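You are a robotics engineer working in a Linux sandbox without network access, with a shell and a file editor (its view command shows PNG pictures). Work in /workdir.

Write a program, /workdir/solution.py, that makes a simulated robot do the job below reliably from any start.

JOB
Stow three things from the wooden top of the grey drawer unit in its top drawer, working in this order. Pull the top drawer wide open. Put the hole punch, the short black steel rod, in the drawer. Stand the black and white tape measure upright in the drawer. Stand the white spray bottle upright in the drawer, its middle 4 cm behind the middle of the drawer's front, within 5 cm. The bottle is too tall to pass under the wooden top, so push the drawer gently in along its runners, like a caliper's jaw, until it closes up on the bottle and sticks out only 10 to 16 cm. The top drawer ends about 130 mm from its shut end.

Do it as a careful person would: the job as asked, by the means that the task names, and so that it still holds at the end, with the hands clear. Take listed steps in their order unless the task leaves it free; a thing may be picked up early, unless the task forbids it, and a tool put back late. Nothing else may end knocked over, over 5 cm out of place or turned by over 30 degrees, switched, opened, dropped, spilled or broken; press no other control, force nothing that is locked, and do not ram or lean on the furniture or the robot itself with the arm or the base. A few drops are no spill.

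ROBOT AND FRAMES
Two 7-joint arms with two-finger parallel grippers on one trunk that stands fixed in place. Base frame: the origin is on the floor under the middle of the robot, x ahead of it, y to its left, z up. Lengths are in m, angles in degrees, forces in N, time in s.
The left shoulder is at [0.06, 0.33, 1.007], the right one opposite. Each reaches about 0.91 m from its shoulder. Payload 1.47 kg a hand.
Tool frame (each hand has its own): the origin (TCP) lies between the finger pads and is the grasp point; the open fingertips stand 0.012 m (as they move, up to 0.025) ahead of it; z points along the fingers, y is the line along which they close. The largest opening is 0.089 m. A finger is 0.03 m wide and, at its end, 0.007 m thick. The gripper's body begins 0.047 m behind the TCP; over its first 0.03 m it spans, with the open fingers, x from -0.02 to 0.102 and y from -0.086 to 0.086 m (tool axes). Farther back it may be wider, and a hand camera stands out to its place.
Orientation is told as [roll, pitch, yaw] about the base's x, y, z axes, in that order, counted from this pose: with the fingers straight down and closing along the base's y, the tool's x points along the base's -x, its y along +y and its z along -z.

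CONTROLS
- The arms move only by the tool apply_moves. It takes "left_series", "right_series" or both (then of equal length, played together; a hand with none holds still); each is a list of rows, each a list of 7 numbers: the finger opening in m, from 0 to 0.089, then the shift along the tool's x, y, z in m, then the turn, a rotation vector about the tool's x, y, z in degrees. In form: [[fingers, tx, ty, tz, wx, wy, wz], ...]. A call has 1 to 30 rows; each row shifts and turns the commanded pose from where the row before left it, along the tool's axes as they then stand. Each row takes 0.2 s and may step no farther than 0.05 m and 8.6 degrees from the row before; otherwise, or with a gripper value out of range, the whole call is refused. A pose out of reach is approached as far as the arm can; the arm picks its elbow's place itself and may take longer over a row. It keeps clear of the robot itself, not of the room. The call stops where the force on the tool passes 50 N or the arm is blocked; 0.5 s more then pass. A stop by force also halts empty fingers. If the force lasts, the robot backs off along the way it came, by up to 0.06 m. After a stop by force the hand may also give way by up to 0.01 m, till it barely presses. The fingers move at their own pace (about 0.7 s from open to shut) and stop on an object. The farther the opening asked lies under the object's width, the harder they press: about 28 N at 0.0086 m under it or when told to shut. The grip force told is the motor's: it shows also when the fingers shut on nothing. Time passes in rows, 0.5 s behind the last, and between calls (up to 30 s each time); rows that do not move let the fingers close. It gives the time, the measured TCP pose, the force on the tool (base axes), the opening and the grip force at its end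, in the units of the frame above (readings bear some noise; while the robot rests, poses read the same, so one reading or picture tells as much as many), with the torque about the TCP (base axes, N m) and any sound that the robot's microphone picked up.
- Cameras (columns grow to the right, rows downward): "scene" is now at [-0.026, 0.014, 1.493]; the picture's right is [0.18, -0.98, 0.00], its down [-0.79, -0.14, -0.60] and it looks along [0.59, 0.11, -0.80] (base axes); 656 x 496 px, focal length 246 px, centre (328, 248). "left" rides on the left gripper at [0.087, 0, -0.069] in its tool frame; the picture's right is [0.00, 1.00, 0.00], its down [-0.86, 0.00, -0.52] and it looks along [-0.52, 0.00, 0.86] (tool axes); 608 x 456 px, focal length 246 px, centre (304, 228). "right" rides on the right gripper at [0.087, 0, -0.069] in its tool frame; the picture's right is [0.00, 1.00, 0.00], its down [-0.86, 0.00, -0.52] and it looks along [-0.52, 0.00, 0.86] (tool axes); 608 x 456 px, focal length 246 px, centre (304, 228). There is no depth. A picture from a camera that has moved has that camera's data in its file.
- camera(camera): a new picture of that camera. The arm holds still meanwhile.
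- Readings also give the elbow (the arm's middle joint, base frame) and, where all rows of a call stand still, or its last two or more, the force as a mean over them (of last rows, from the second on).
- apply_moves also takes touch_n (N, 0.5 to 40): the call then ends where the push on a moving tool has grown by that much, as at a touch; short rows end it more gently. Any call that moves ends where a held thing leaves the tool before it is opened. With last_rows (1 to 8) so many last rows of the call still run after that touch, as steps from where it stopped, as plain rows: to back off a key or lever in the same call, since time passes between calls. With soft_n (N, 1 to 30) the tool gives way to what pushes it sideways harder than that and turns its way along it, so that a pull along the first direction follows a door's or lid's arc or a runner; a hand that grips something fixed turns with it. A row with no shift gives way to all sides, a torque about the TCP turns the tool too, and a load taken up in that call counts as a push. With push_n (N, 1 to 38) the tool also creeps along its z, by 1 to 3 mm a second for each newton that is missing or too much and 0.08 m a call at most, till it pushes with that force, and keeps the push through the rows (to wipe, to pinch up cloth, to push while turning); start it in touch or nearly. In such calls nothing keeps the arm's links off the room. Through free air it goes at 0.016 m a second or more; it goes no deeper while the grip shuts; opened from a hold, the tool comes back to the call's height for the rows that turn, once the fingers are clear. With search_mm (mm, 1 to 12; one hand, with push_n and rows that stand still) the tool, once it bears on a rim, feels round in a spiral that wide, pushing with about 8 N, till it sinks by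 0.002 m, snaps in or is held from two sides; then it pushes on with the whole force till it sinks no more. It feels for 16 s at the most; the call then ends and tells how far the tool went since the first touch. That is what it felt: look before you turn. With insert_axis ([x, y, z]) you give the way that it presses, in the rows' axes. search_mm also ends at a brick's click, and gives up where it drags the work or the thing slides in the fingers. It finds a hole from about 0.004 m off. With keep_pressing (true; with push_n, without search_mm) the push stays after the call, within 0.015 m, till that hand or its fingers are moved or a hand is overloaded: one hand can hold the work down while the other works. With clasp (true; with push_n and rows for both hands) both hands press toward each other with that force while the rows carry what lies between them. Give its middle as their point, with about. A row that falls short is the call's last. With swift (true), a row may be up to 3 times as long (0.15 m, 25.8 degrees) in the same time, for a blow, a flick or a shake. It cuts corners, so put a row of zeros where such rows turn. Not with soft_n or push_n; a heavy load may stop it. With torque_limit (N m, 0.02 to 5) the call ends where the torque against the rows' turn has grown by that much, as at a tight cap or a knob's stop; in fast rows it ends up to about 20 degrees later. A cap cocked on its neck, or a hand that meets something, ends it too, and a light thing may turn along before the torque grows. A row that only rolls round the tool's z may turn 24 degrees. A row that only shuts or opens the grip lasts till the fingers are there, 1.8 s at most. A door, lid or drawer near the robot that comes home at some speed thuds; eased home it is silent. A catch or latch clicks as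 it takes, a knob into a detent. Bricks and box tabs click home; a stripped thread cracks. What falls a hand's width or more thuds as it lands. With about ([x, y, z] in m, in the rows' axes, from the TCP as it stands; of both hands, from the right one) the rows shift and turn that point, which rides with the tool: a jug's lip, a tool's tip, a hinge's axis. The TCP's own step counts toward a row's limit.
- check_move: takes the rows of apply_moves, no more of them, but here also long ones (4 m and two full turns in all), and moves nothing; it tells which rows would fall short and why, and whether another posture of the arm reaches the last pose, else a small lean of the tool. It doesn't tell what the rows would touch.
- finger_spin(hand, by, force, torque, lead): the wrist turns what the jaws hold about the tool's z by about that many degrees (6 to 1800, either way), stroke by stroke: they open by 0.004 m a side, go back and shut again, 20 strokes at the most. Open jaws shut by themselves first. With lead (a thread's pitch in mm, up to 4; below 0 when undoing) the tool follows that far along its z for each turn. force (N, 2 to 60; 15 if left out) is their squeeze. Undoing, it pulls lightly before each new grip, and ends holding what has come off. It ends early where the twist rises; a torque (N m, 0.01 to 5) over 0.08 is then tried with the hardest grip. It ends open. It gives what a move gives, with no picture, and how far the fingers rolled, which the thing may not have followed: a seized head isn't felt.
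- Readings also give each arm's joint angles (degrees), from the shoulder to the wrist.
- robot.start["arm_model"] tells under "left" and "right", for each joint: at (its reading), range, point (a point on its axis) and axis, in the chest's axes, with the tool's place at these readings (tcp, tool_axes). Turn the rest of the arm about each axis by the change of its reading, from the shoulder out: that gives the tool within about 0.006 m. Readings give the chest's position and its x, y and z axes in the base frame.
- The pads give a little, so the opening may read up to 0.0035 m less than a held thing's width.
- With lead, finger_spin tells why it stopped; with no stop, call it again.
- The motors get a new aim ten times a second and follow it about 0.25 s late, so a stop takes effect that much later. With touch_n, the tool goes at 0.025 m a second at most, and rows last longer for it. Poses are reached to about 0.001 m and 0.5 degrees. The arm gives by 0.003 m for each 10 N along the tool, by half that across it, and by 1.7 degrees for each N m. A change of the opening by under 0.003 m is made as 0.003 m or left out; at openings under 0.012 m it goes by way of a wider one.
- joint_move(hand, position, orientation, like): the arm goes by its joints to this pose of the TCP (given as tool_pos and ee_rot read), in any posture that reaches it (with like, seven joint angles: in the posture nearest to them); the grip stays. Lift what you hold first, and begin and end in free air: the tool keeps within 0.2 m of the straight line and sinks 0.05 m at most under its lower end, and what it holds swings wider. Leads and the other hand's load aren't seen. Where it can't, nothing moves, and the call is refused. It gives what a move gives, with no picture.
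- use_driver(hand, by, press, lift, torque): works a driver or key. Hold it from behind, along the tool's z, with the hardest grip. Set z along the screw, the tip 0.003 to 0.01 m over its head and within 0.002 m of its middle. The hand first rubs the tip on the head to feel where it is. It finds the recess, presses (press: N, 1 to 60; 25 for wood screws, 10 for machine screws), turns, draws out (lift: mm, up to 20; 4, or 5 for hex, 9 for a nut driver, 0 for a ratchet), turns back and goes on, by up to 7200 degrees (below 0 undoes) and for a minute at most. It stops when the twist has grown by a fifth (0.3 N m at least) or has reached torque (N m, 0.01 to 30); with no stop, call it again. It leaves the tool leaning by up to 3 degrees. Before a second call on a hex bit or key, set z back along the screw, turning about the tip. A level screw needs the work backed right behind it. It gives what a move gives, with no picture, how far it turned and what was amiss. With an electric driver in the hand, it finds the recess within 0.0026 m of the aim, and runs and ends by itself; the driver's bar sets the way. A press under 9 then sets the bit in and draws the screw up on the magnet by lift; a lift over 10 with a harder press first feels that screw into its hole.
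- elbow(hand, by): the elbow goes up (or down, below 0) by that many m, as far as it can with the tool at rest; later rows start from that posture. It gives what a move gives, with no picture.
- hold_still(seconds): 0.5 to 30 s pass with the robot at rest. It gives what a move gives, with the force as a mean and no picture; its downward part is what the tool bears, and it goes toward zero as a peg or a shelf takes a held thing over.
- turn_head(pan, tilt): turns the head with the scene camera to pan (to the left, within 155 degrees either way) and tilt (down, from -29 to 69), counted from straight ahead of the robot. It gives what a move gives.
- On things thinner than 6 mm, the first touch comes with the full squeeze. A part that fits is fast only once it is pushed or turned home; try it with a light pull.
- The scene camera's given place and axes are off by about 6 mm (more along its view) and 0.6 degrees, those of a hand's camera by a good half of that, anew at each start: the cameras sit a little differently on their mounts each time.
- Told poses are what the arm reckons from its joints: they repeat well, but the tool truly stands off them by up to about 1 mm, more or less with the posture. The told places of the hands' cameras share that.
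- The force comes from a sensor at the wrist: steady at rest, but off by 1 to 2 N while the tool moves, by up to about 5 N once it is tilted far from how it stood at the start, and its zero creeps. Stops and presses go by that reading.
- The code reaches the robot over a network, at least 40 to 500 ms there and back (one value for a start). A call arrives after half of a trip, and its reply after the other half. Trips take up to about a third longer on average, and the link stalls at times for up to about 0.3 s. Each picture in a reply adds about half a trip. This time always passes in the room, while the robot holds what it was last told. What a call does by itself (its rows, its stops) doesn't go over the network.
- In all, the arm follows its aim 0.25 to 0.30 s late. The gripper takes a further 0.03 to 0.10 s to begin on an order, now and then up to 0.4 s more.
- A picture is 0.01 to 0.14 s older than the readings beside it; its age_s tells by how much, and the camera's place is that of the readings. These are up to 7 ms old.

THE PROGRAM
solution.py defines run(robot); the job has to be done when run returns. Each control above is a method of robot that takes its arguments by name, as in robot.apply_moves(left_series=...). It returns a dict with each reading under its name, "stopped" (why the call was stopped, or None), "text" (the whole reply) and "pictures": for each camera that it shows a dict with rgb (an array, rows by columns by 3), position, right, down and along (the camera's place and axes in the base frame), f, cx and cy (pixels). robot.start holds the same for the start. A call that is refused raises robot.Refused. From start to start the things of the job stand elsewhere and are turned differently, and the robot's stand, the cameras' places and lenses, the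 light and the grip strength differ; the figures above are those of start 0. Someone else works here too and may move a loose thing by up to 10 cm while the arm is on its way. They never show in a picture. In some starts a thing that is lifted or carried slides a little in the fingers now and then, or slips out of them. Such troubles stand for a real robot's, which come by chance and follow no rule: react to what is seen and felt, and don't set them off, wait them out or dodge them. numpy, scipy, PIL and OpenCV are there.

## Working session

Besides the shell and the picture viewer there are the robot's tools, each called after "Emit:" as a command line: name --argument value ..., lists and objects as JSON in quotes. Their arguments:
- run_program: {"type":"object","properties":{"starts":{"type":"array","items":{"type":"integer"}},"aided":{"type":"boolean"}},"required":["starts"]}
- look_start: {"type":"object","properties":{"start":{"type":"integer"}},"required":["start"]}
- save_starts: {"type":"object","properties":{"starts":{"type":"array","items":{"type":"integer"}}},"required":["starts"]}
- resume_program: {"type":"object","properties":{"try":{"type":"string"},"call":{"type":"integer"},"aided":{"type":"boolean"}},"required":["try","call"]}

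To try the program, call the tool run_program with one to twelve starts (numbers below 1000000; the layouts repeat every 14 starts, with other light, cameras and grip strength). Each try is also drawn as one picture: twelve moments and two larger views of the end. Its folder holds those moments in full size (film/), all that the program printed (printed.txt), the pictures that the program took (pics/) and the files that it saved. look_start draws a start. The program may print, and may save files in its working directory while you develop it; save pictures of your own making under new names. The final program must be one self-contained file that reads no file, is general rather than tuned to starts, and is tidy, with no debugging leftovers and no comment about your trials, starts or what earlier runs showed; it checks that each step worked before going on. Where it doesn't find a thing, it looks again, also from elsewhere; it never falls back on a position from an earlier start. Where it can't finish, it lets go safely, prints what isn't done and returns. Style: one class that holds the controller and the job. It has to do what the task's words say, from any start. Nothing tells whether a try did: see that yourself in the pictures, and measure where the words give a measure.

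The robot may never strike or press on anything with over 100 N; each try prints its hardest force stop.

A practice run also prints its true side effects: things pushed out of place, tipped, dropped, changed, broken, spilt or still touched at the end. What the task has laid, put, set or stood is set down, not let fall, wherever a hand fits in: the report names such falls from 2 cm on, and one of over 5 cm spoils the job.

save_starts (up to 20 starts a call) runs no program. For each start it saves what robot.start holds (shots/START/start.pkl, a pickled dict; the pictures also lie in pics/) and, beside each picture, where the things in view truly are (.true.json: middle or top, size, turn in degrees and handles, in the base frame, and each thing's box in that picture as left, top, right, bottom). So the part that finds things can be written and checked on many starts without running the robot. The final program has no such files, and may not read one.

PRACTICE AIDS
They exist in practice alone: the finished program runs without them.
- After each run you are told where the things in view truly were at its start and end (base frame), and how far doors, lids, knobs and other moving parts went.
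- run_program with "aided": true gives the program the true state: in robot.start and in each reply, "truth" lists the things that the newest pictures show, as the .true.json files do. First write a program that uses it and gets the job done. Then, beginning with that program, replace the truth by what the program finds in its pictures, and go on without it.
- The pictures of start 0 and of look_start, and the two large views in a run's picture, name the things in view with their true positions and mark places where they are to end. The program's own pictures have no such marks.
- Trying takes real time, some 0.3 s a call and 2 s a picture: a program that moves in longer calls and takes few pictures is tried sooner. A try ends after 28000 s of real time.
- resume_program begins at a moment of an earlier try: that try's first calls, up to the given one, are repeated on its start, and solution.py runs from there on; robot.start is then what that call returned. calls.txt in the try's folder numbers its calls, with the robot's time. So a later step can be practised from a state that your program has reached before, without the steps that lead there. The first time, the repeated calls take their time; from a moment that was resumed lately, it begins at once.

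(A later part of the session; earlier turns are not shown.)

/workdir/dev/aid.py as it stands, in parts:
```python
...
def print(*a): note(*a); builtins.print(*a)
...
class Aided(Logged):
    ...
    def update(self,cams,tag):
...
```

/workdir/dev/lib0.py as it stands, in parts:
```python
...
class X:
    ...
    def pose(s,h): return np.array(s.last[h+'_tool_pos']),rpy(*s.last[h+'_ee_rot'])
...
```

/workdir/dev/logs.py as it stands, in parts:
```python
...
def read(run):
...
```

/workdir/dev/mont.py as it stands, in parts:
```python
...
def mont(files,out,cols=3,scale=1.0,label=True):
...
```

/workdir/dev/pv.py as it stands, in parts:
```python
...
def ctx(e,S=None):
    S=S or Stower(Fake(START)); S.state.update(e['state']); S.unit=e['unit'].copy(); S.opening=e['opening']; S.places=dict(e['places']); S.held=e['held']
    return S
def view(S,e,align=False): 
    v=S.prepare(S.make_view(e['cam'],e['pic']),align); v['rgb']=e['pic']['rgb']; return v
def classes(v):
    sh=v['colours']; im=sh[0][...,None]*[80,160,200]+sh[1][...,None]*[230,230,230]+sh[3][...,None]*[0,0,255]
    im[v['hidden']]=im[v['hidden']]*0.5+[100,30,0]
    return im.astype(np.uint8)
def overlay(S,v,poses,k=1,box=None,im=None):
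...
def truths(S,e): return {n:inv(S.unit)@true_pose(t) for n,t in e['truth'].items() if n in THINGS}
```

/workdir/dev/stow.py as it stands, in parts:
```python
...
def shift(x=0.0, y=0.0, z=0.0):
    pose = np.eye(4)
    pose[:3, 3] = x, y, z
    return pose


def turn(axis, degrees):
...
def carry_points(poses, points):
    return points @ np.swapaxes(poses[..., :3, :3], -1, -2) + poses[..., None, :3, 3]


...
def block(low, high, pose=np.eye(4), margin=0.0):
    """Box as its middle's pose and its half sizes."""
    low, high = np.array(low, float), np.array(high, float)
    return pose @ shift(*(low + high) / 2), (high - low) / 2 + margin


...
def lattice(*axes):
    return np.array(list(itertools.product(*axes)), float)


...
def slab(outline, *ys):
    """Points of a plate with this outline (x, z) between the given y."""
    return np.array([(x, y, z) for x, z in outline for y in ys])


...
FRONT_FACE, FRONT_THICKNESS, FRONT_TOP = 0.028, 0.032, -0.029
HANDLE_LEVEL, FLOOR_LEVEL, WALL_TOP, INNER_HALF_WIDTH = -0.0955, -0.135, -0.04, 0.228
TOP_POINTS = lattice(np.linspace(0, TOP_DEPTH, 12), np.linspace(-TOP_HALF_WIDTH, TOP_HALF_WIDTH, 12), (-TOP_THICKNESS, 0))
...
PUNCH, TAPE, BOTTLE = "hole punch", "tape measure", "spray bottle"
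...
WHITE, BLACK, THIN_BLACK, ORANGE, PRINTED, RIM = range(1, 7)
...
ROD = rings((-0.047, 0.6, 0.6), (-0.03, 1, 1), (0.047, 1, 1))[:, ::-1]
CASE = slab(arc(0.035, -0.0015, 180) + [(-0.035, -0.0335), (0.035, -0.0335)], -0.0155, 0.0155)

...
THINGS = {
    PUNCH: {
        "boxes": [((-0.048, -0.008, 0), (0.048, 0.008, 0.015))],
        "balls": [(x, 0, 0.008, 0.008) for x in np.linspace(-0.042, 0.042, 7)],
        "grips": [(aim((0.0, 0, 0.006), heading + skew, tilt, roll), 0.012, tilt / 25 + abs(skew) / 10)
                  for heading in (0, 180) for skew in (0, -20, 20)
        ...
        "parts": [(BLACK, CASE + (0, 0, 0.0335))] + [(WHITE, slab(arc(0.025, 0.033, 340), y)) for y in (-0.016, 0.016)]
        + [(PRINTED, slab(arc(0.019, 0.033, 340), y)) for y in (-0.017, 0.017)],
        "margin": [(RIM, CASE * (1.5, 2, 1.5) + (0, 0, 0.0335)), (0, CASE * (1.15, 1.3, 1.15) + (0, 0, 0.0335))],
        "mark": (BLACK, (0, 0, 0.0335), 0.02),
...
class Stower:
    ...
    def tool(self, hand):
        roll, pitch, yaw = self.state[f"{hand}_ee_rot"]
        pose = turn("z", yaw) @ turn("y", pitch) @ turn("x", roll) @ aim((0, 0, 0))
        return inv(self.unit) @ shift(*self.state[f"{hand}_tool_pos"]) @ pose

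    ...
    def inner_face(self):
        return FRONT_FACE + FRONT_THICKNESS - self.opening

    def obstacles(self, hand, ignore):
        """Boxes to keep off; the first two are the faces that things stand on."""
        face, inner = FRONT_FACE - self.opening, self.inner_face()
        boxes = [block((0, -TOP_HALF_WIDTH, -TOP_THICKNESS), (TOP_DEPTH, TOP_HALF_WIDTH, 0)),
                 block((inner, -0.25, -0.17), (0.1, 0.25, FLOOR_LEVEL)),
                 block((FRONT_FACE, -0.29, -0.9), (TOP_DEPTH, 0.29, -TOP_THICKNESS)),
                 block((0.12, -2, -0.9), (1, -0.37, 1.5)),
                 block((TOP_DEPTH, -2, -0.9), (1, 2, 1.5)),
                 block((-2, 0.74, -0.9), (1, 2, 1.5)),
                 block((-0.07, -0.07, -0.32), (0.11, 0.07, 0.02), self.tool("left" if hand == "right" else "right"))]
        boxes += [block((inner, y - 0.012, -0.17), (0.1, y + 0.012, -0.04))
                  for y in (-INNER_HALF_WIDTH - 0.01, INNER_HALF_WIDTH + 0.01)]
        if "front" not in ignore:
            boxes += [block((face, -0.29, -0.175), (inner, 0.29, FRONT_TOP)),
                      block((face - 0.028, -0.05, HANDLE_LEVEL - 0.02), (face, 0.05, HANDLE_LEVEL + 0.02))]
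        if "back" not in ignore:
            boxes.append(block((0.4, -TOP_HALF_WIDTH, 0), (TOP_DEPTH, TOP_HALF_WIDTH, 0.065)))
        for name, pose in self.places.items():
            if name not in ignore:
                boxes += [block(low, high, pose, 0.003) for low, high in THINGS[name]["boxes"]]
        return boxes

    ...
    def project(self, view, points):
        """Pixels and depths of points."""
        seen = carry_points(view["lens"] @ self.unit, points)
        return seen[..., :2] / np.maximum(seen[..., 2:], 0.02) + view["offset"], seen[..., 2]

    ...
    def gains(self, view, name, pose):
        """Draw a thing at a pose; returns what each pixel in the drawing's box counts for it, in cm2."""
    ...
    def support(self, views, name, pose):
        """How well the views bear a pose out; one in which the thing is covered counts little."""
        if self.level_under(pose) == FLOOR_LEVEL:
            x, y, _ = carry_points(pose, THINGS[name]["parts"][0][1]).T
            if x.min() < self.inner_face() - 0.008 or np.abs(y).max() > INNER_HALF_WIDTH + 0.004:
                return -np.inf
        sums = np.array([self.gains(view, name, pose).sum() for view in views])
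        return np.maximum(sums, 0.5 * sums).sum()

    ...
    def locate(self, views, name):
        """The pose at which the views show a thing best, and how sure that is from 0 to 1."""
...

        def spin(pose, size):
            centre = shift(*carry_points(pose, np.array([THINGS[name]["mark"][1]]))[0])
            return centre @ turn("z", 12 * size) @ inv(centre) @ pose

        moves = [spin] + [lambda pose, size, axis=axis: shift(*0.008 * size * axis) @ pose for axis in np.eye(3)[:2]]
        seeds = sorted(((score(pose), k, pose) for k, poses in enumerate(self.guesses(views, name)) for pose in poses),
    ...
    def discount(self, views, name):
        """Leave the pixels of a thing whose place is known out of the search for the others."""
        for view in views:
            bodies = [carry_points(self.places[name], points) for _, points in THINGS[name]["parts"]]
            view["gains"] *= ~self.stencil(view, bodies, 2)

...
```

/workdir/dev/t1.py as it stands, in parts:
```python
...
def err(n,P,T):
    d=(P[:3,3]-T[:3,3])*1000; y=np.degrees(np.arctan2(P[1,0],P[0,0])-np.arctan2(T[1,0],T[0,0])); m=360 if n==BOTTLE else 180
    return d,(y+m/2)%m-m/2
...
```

View /tmp/a.png

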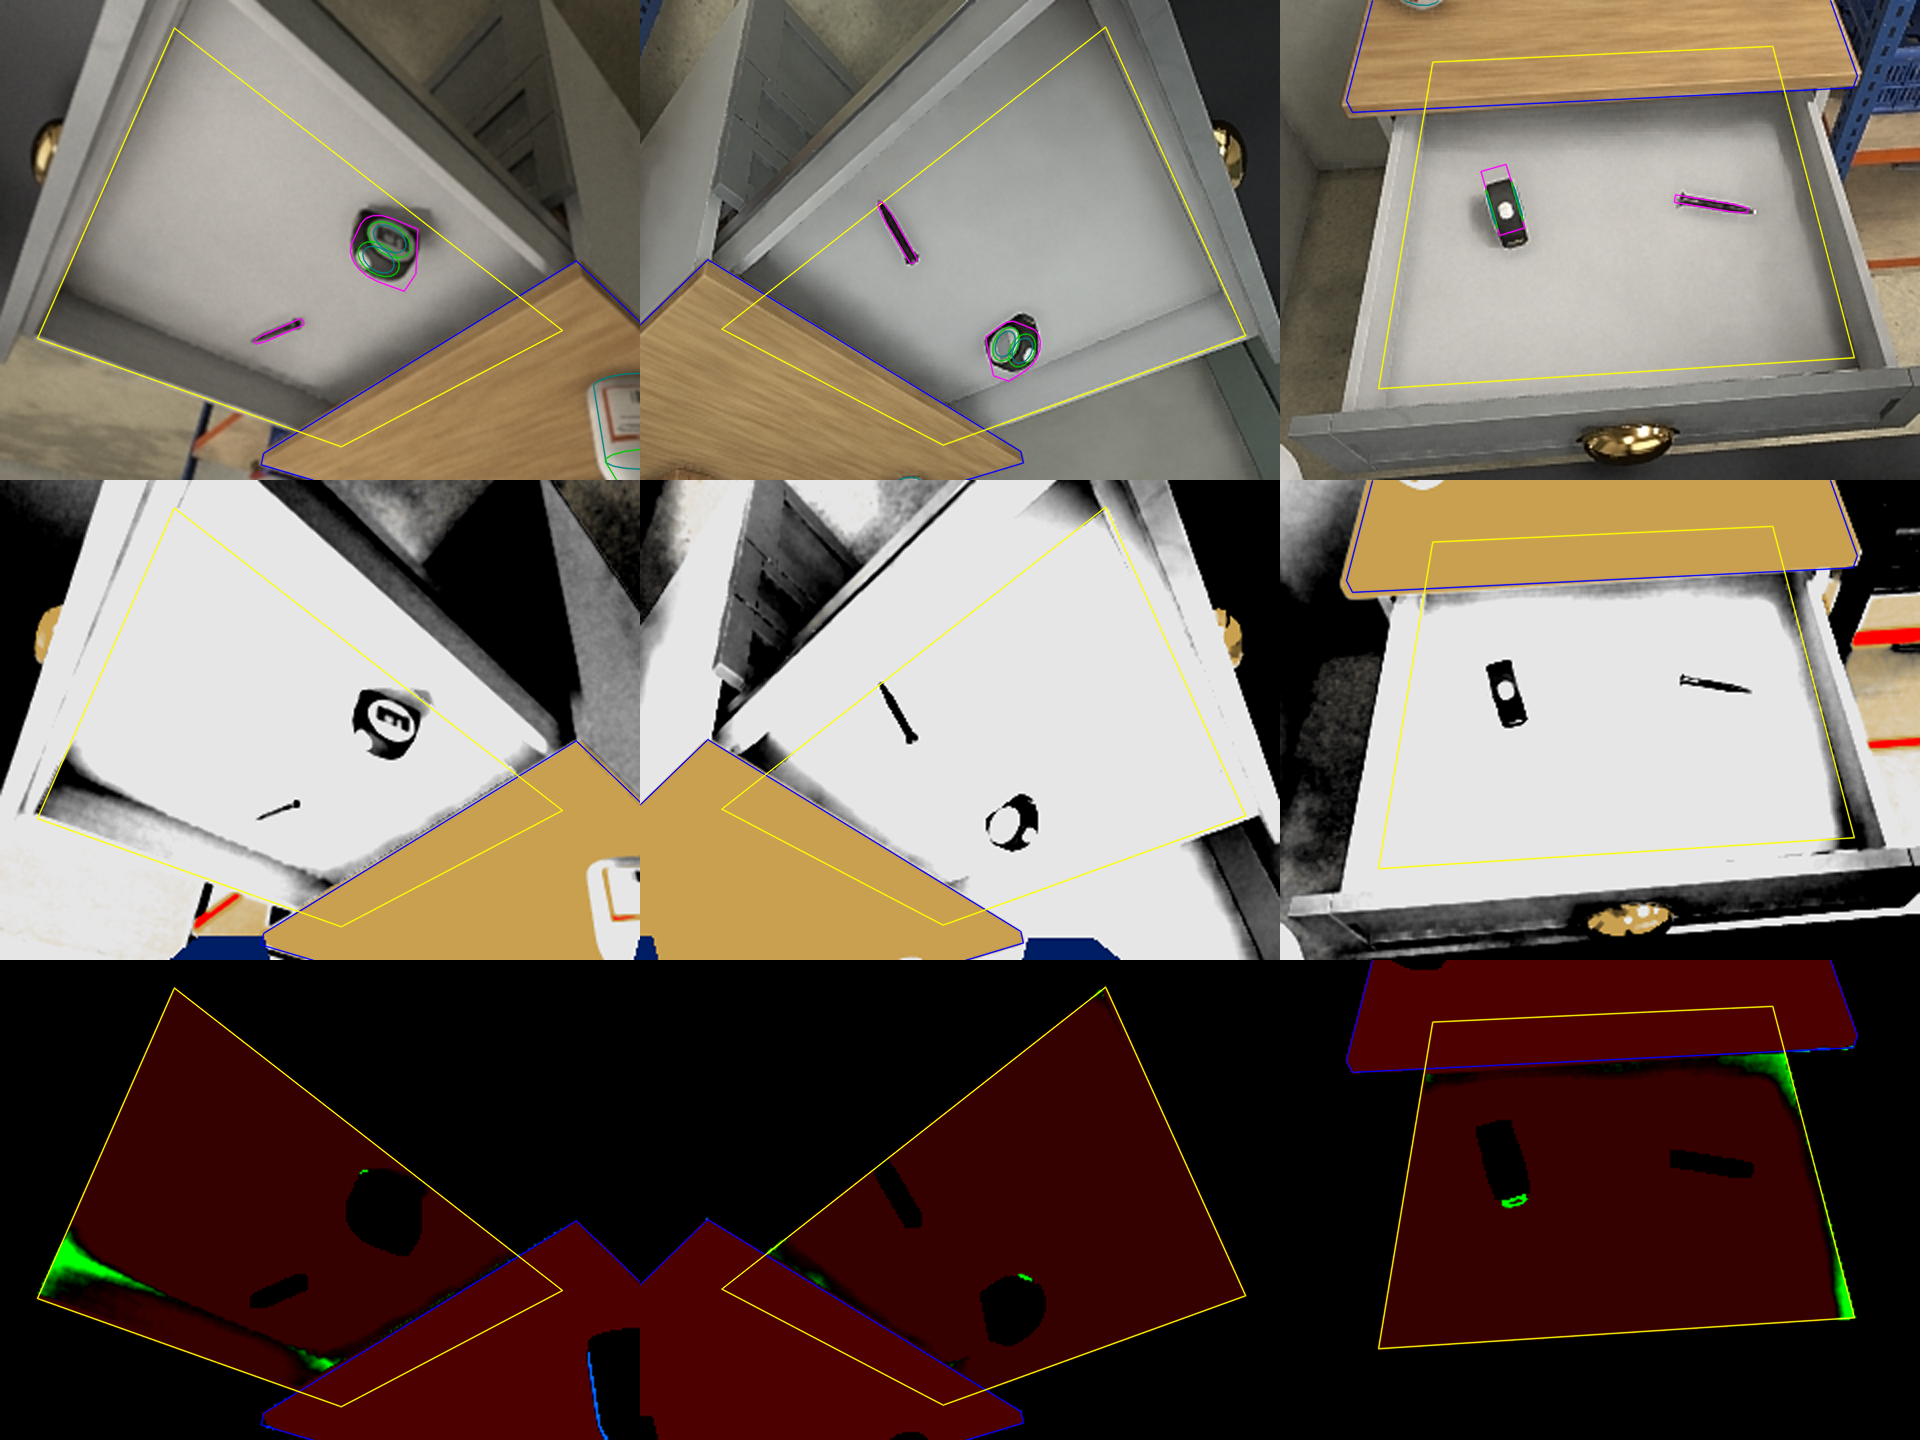

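```bash
cd /workdir/dev; cat > v4.py <<'E'
from t1 import *
ims=[]
for run in ['010_start9','010_start13','010_start3','010_start8','009_start4','009_start6']:
    L=read('../runs/'+run); got=0
    for e in L:
        if e['tag']!='INSPECT': continue
        S=ctx(e); T=truths(S,e); tl=S.tool(e['cam'])
        if not T: continue
        n=min(T,key=lambda n:norm(carry_points(T[n],np.array([THINGS[n]['mark'][1]]))[0]-tl[:3,3]))
        if n!=TAPE: continue
        v=view(S,e); c=S.project(v,carry_points(T[n],np.array([[0,0,0.035]])))[0][0].astype(int); b=(max(c[0]-90,0),max(c[1]-100,0)); b=(*b,b[0]+180,b[1]+200)
        im=overlay(S,v,{n:T[n]},2,b)
        for p,col in(((0.035,0,0.067),(0,0,255)),((0,0,0.067),(255,255,0))):
            q=(S.project(v,carry_points(T[n],np.array([p])))[0][0]-b[:2])*2; cv2.circle(im,tuple(map(int,q)),4,col,-1)
        ims.append(im); got+=1
        if got==2: break
mont(ims,'/tmp/a.png',6,1,False)
E
python3 v4.py
```

```text
(no output)
```

View /tmp/a.png

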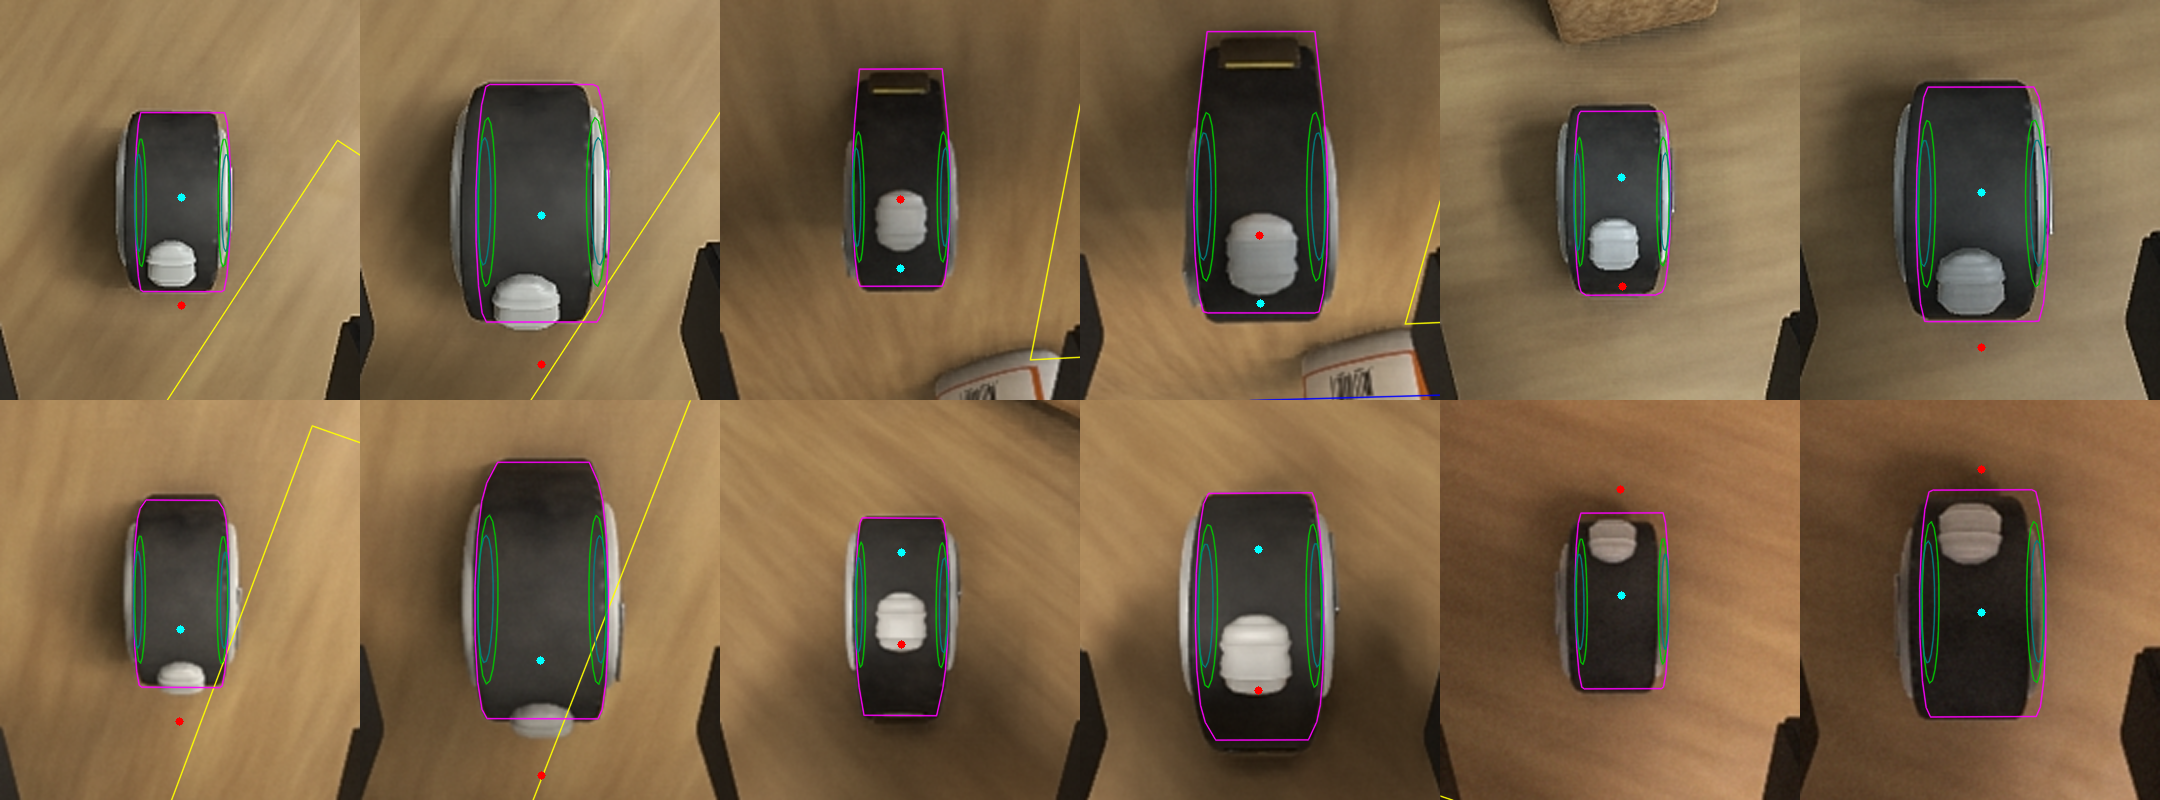

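```bash
cd /workdir/dev; cat > v5.py <<'E'
from t1 import *
ims=[]
W,Z=float(sys.argv[1]),float(sys.argv[2])
for run in ['010_start9','010_start3']:
  L=read('../runs/'+run); S=None
  for e in L[3:6]:
    S=ctx(e,S); v=view(S,e,True)
    pts=lattice((S.inner_face(),0.0),(-W,W),(-0.05,)); px=S.project(v,pts)[0]; c=((px.min(0)+px.max(0))/2).astype(int); b=(max(c[0]-160,0),max(c[1]-120,0))
    im=cv2.resize(v['rgb'][b[1]:b[1]+240,b[0]:b[0]+320,::-1],None,fx=2.5,fy=2.5,interpolation=cv2.INTER_CUBIC)
    for z,col in((Z,(0,255,255)),(FLOOR_LEVEL,(0,0,255))):
        P=np.array([(0.05,-W,z),(S.inner_face(),-W,z),(S.inner_face(),W,z),(0.05,W,z)]); q=(S.project(v,P)[0]+0.5-b)*2.5-0.5
        cv2.polylines(im,[np.int32(q*16)],False,col,1,cv2.LINE_AA,4)
    ims.append(im)
mont(ims,'/tmp/a.png',3,1,False)
E
python3 v5.py 0.245 -0.055
```

```text
(no output)
```

View /tmp/a.png

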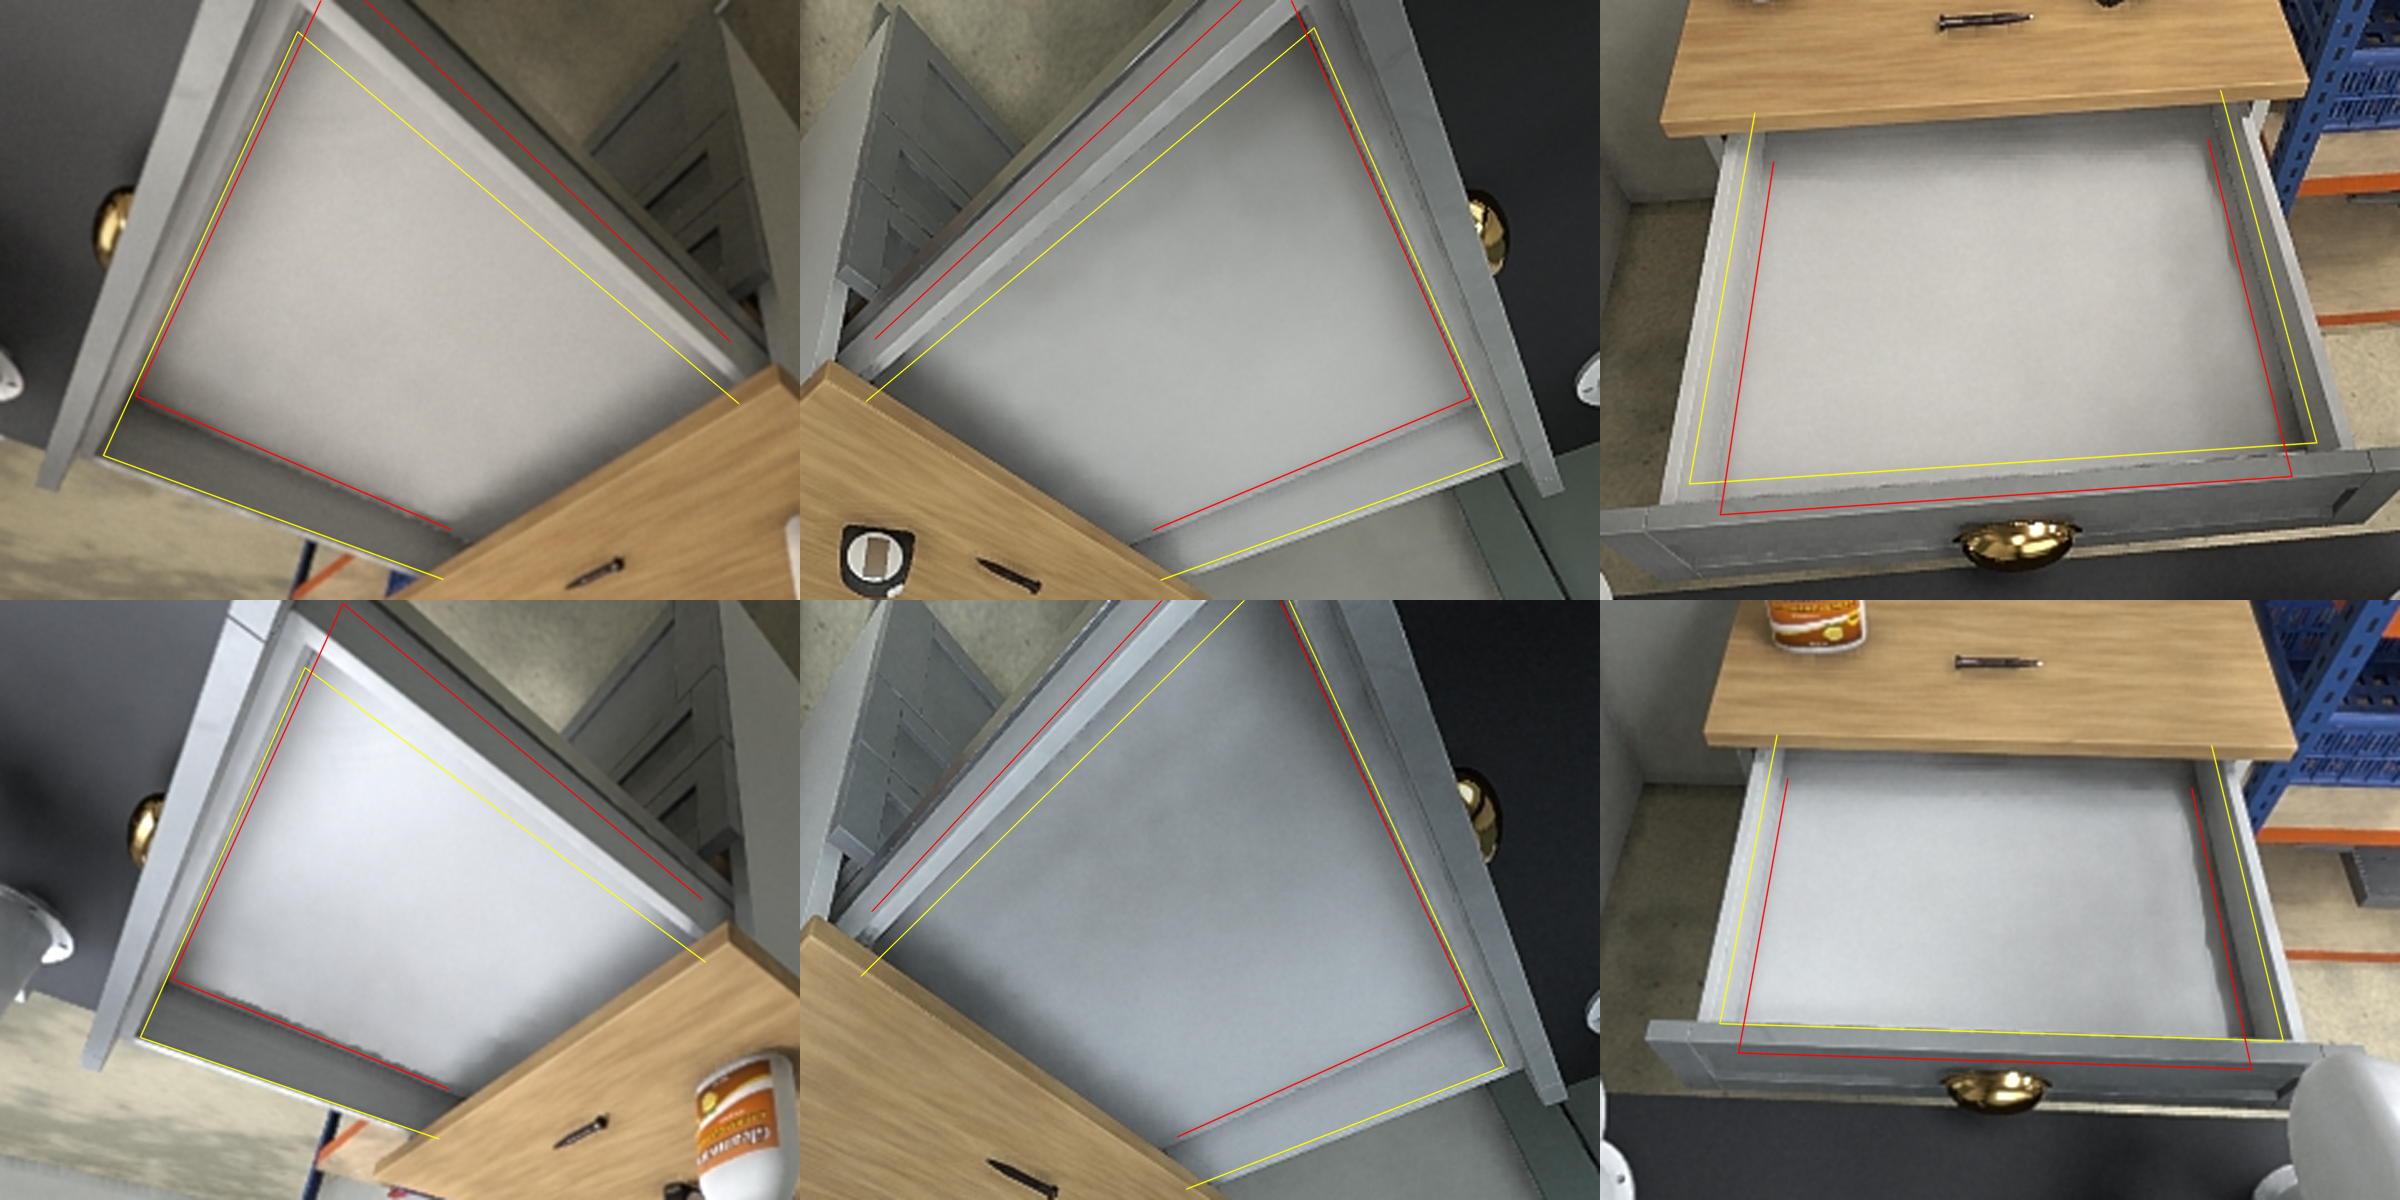

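```bash
cd /workdir/dev; python3 - <<'E'
s=open('stow.py').read()
def rep(a,b):
    global s
    assert s.count(a)==1,(s.count(a),a)
    s=s.replace(a,b)
rep("-0.135, -0.04, 0.228","-0.135, -0.058, 0.257")
rep("(0.1, y + 0.012, -0.04))","(0.1, y + 0.012, WALL_TOP + 0.005))")
rep("block((inner, -0.25, -0.17), (0.1, 0.25, FLOOR_LEVEL))","block((inner, -0.27, -0.17), (0.1, 0.27, FLOOR_LEVEL))")
rep("block((face, -0.29, -0.175), (inner, 0.29, FRONT_TOP))","block((face, -0.3, -0.175), (inner, 0.3, FRONT_TOP))")
rep("-0.0335)], -0.0155, 0.0155)","-0.0335)], -0.014, 0.014)")
rep("for y in (-0.017, 0.017)],","for y in (-0.017, 0.017)]\n        + [(WHITE, slab([(0.014, 0.066), (0.022, 0.066), (0.029, 0.058), (0.026, 0.054)], -0.007, 0.007))],")
rep("        return np.maximum(sums, 0.5 * sums).sum()","        return np.maximum(sums, 0.5 * sums).sum() * (1 if pose[2, 2] > 0.9 else 0.85)")
rep('''        def spin(pose, size):
            centre = shift(*carry_points(pose, np.array([THINGS[name]["mark"][1]]))[0])
            return centre @ turn("z", 12 * size) @ inv(centre) @ pose

        moves = [spin] + [''','''        def spin(pose, degrees):
            centre = shift(*carry_points(pose, np.array([THINGS[name]["mark"][1]]))[0])
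            return centre @ turn("z", degrees) @ inv(centre) @ pose

        moves = [lambda pose, size: spin(pose, 12 * size), lambda pose, size: spin(pose, 180) if size == 1 else pose] + [''')
open('stow.py','w').write(s)
E
(python3 t1.py '010_start1*' '010_start2' > /tmp/o1 2>&1 & python3 t1.py '010_start[389]' > /tmp/o2 2>&1; wait); cat /tmp/o1 /tmp/o2 | cut -c1-220
```

```text
010_start10  0 o0.00 | sprt    5  -1    4° q0.75 a364.0     | tapt    3   3    5° q0.70 a 88.2     | holt    2   9    0° q0.38 a  5.7     2.7s
010_start10 11 o0.40 | sprt    5  -1    3° q0.75 a362.5     | tapt    3   1    0° q0.71 a 89.7     | hold   -2  14    3° q0.55 a 10.9 BAD 2.8s
010_start11  0 o0.00 | sprt   -0  -1    0° q0.83 a433.7     | tapt    2   1    2° q0.73 a 89.3     | holt    1  19    6° q0.33 a  4.2 BAD 2.6s
010_start11  3 o0.35 | sprt   -3   0    2° q0.83 a431.9     | tapt   -2  -1   -4° q0.77 a 88.5     | holt -347-252  -90° q0.58 a 22.2 BAD 2.9s
010_start11 11 o0.35 | sprt   -3   0    3° q0.82 a431.8     | tapt   -1  -1   -2° q0.76 a 87.9     | hold   -0   2   -0° q0.49 a  9.4     3.1s
010_start12  0 o0.00 | sprt    2  -2   -2° q0.90 a572.0     | tapt    3   2    4° q0.73 a 91.0     | holt    1   1    3° q0.52 a  6.5     3.5s
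010_start12  3 o0.35 | sprt   -0  -3   -2° q0.90 a567.6     | tapt    1   0    3° q0.72 a 91.1     | holt -340-246  -90° q0.53 a 21.6 BAD 3.6s
010_start12 11 o0.35 | sprt    1  -3   -0° q0.90 a572.1     | tapt    1   0    4° q0.70 a 88.3     | hold    1   6    1° q0.64 a 14.2     4.0s
010_start12 19 o0.35 | sprt    1  -3   -4° q0.90 a568.3     | tapd  -28 -15   -2° q0.31 a 28.9 BAD | hold    1   4    2° q0.64 a 13.6     4.0s
010_start12 28 o0.35 | sprd    2  -2    2° q0.67 a120.2     | tapd    2   0   -3° q0.59 a 50.1     | hold   -0  11    2° q0.65 a 14.2     2.6s
010_start12 31 o0.13 | sprd    2  -2    0° q0.80 a276.6     | tapd    6  -1   -3° q0.29 a 12.9     | hold  336-149  -73° q0.29 a  4.3 BAD 2.7s
010_start13  0 o0.00 | sprt    3  -2    2° q0.76 a323.6     | tapt   -2  -3    2° q0.67 a 94.8     | holt   -1   1   -2° q0.41 a  6.5     2.7s
010_start13 11 o0.40 | sprt    2  -2    2° q0.77 a326.4     | tapt   -1  -3    2° q0.68 a 96.8     | hold   -6  11    3° q0.45 a  8.8 BAD 2.7s
010_start13 19 o0.40 | sprt    2  -2    5° q0.77 a325.4     | tapd   -5   1    3° q0.43 a 42.1     | hold   -6   5    3° q0.48 a  9.1     2.4s
010_start13 28 o0.40 | sprd    0  -2    2° q0.63 a110.1     | tapd   -3  -1    3° q0.50 a 49.5     | hold   -6  11    1° q0.50 a  9.2 BAD 2.2s
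010_start13 31 o0.13 | sprd    0  -3    3° q0.79 a263.7     | tapd  -42 -59  -72° q0.23 a 10.4 BAD | hold -101-257  -14° q0.34 a  8.9 BAD 2.5s
010_start2  0 o0.00 | sprt    5  -1    0° q0.72 a350.7     | tapt    4  -2    1° q0.66 a 71.7     | holt    1   0    2° q0.39 a  6.1     2.3s
010_start2  3 o0.40 | sprt    4  -1   -0° q0.73 a357.5     | tapt   -1   1   -1° q0.68 a 74.6     | holt -402-247  -87° q0.44 a 15.4 BAD 2.7s
010_start2 10 o0.40 | sprt    4  -1   -3° q0.74 a355.8     | tapt   -1   1    1° q0.66 a 72.0     | hold -201-375   85° q0.46 a 15.6 BAD 2.7s
010_start2 17 o0.40 | sprt    2  -1   -2° q0.74 a361.6     | tapt    1   0   -2° q0.66 a 73.3     | hold   -3  -2    1° q0.51 a 10.9     2.8s
010_start2 24 o0.40 | sprt   -0  -1   -4° q0.75 a361.7     | tapt    3   0    1° q0.64 a 70.0     | hold    1   1    5° q0.68 a 17.1     2.7s
010_start2 31 o0.40 | sprt    1  -1   -3° q0.73 a350.4     | tapt    3   0    1° q0.65 a 70.6     | hold    4   1   -0° q0.67 a 17.2     2.7s
010_start2 39 o0.40 | sprt    1  -1   -3° q0.74 a357.0     | tapt   -0   0   -2° q0.64 a 70.5     | hold    1   0   -3° q0.67 a 17.9     2.3s
010_start2 47 o0.40 | sprt    2  -1    1° q0.72 a350.0     | tapd   24  12    4° q0.16 a 14.8 BAD | hold    5   1   -2° q0.67 a 17.8     2.8s
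010_start2 55 o0.40 | sprd   -3  -2   -2° q0.67 a174.1     | tapd  -38  -9    2° q0.32 a 24.6 BAD | hold -202-121  -15° q0.48 a 14.2 BAD 2.8s
010_start2 62 o0.40 | sprd   -2  -2    1° q0.65 a167.6     | tapd   -4  -1   -1° q0.56 a 44.1     | hold -203-122  -18° q0.44 a 13.1 BAD 2.7s
010_start2 70 o0.40 | sprd   -7 -10    2° q0.50 a 86.3     | tapd   -5   1    3° q0.45 a 36.7     | hold    3   2   -4° q0.63 a 16.0     2.5s
010_start2 73 o0.13 | sprd    1  -2    5° q0.71 a242.4     | tapd  -76 -84   20° q0.10 a  1.8 BAD | hold  330 435  -21° q0.21 a  1.6 BAD 2.3s
010_start3  0 o0.00 | sprt    4  -2   -4° q0.76 a382.1     | tapt    2   1   -1° q0.69 a 76.4     | holt    1   7    0° q0.49 a  8.1     2.8s
010_start3 11 o0.35 | sprt    3  -3   -4° q0.76 a384.1     | tapt    3   4    5° q0.73 a 77.5     | hold   -1   8    3° q0.70 a 16.8     3.8s
010_start3 19 o0.35 | sprt    3  -2   -3° q0.76 a385.5     | tapd  141-369   -6° q0.29 a 19.5 BAD | hold    0   2    2° q0.68 a 16.5     3.1s
010_start3 28 o0.35 | sprd    3  -2    6° q0.51 a 85.0     | tapd  -34  -8    3° q0.25 a 21.1 BAD | hold   -1   5    3° q0.67 a 14.5     2.6s
010_start3 31 o0.13 | sprd   -1   2    0° q0.74 a242.7     | tapd  -55 -60   33° q0.27 a  6.0 BAD | hold  343 118  -69° q0.39 a  6.4 BAD 2.7s
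010_start8  0 o0.00 | sprt    4  -4   -4° q0.84 a500.7     | tapt    2  -2    2° q0.67 a 81.8     | holt    2   3    1° q0.28 a  4.0     2.9s
010_start8  3 o0.40 | sprt    1  -2   -2° q0.84 a498.4     | tapt    0  -2    2° q0.66 a 80.8     | holt -396-246  -87° q0.57 a 16.0 BAD 3.0s
010_start8 11 o0.40 | sprt    2  -4   -6° q0.84 a496.5     | tapt    0  -2    2° q0.65 a 78.6     | hold  -26  23    2° q0.36 a  7.5 BAD 2.9s
010_start8 19 o0.40 | sprt   -0  -2   -1° q0.84 a494.7     | tapd    2   9   12° q0.27 a 27.3     | hold -198-119   50° q0.58 a 15.7 BAD 2.8s
010_start8 28 o0.40 | sprd   -3   2    2° q0.61 a104.7     | tapd  -25  22   -3° q0.25 a 20.8 BAD | hold   -9   7    2° q0.45 a  7.6     2.6s
010_start8 31 o0.13 | sprd    0  -2    2° q0.77 a256.6     | tapd  -97-120  -68° q0.08 a  1.9 BAD | hold  -99 117  -37° q0.41 a  6.8 BAD 2.3s
010_start9  0 o0.00 | sprt    4   7    0° q0.86 a328.2     | tapt    3   1    4° q0.75 a 85.3     | holt    1   4    2° q0.54 a  9.7     2.7s
010_start9 11 o0.40 | sprt    3   7    0° q0.87 a328.3     | tapt    3   0    6° q0.75 a 84.5     | hold    1   2    3° q0.69 a 15.9     3.0s
010_start9 19 o0.40 | sprt    1   7    2° q0.86 a328.7     | tapd  -33  -6    4° q0.36 a 30.1 BAD | hold    1   4    3° q0.68 a 15.3     2.9s
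010_start9 28 o0.40 | sprd   -4  -5   -2° q0.64 a118.6     | tapd   26  11    4° q0.16 a 14.3 BAD | hold    1   2    4° q0.61 a 12.6     2.7s
010_start9 31 o0.13 | sprd   -0  -2   -4° q0.80 a278.0     | tapd  -96-115  -81° q-0.00 a -0.0 BAD | hold  -91 145   24° q0.30 a  3.7 BAD 2.8s
```

```bash
cd /workdir/dev; cat > v6.py <<'E'
from t1 import *
ims=[]
for spec in sys.argv[2:]:
    run,k=spec.split(':'); k=int(k); n={'t':TAPE,'p':PUNCH,'b':BOTTLE}[sys.argv[1]]
    L=read('../runs/'+run); S=None; views=[]; T={}
    for e in L[k:k+3]: S=ctx(e,S); T.update(truths(S,e)); views.append(view(S,e,True))
    S.places=dict(T)
    for o in (BOTTLE,TAPE):
        if o==n: break
        S.discount(views,o)
    S.places={}; P,q,a=S.locate(views,n); S.places={n:T[n]}; P2,q2,a2=S.locate(views,n)
    print(spec,'true',[round(float(S.gains(v,n,T[n]).sum()),1) for v in views],'found',[round(float(S.gains(v,n,P).sum()),1) for v in views],P[:3,3].round(3),P[2,:3].round(1),'with prior',round(a2*1e4,1),err(n,P2,T[n]))
    for Q in (P,):
      for v in views:
        c=S.project(v,carry_points(Q,np.array([THINGS[n]['mark'][1]])))[0][0].astype(int); b=(max(c[0]-35,0),max(c[1]-35,0)); b=(*b,b[0]+70,b[1]+70)
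        ims+=[overlay(S,v,{},5,b),overlay(S,v,{n:Q},5,b,classes(v))]
mont(ims,'/tmp/a.png',6,1,False)
E
python3 v6.py t 010_start12:19 010_start2:47 010_start9:28 010_start8:28
```

```text
010_start12:19 true [17.9, 23.9, 11.1] found [6.2, 18.6, 9.3] [-0.21   0.115 -0.099] [-1.  0.  0.] with prior 57.7 (array([2., 1., 0.]), np.float64(0.0))
010_start2:47 true [16.9, 4.1, 15.0] found [11.1, -4.7, 8.7] [-0.068  0.142 -0.099] [-1.  0.  0.] with prior 39.0 (array([-4.,  0.,  0.]), np.float64(1.5000000000000142))
010_start9:28 true [12.0, 14.8, 15.2] found [3.2, 8.2, 5.5] [-0.066  0.141 -0.099] [-1.  0.  0.] with prior 45.3 (array([-1.,  3.,  0.]), np.float64(4.5))
010_start8:28 true [7.7, 8.0, 9.6] found [4.9, 4.7, 14.8] [-0.114  0.152 -0.099] [-1.  0.  0.] with prior 27.2 (array([-1.,  4.,  0.]), np.float64(6.000000000000014))
```

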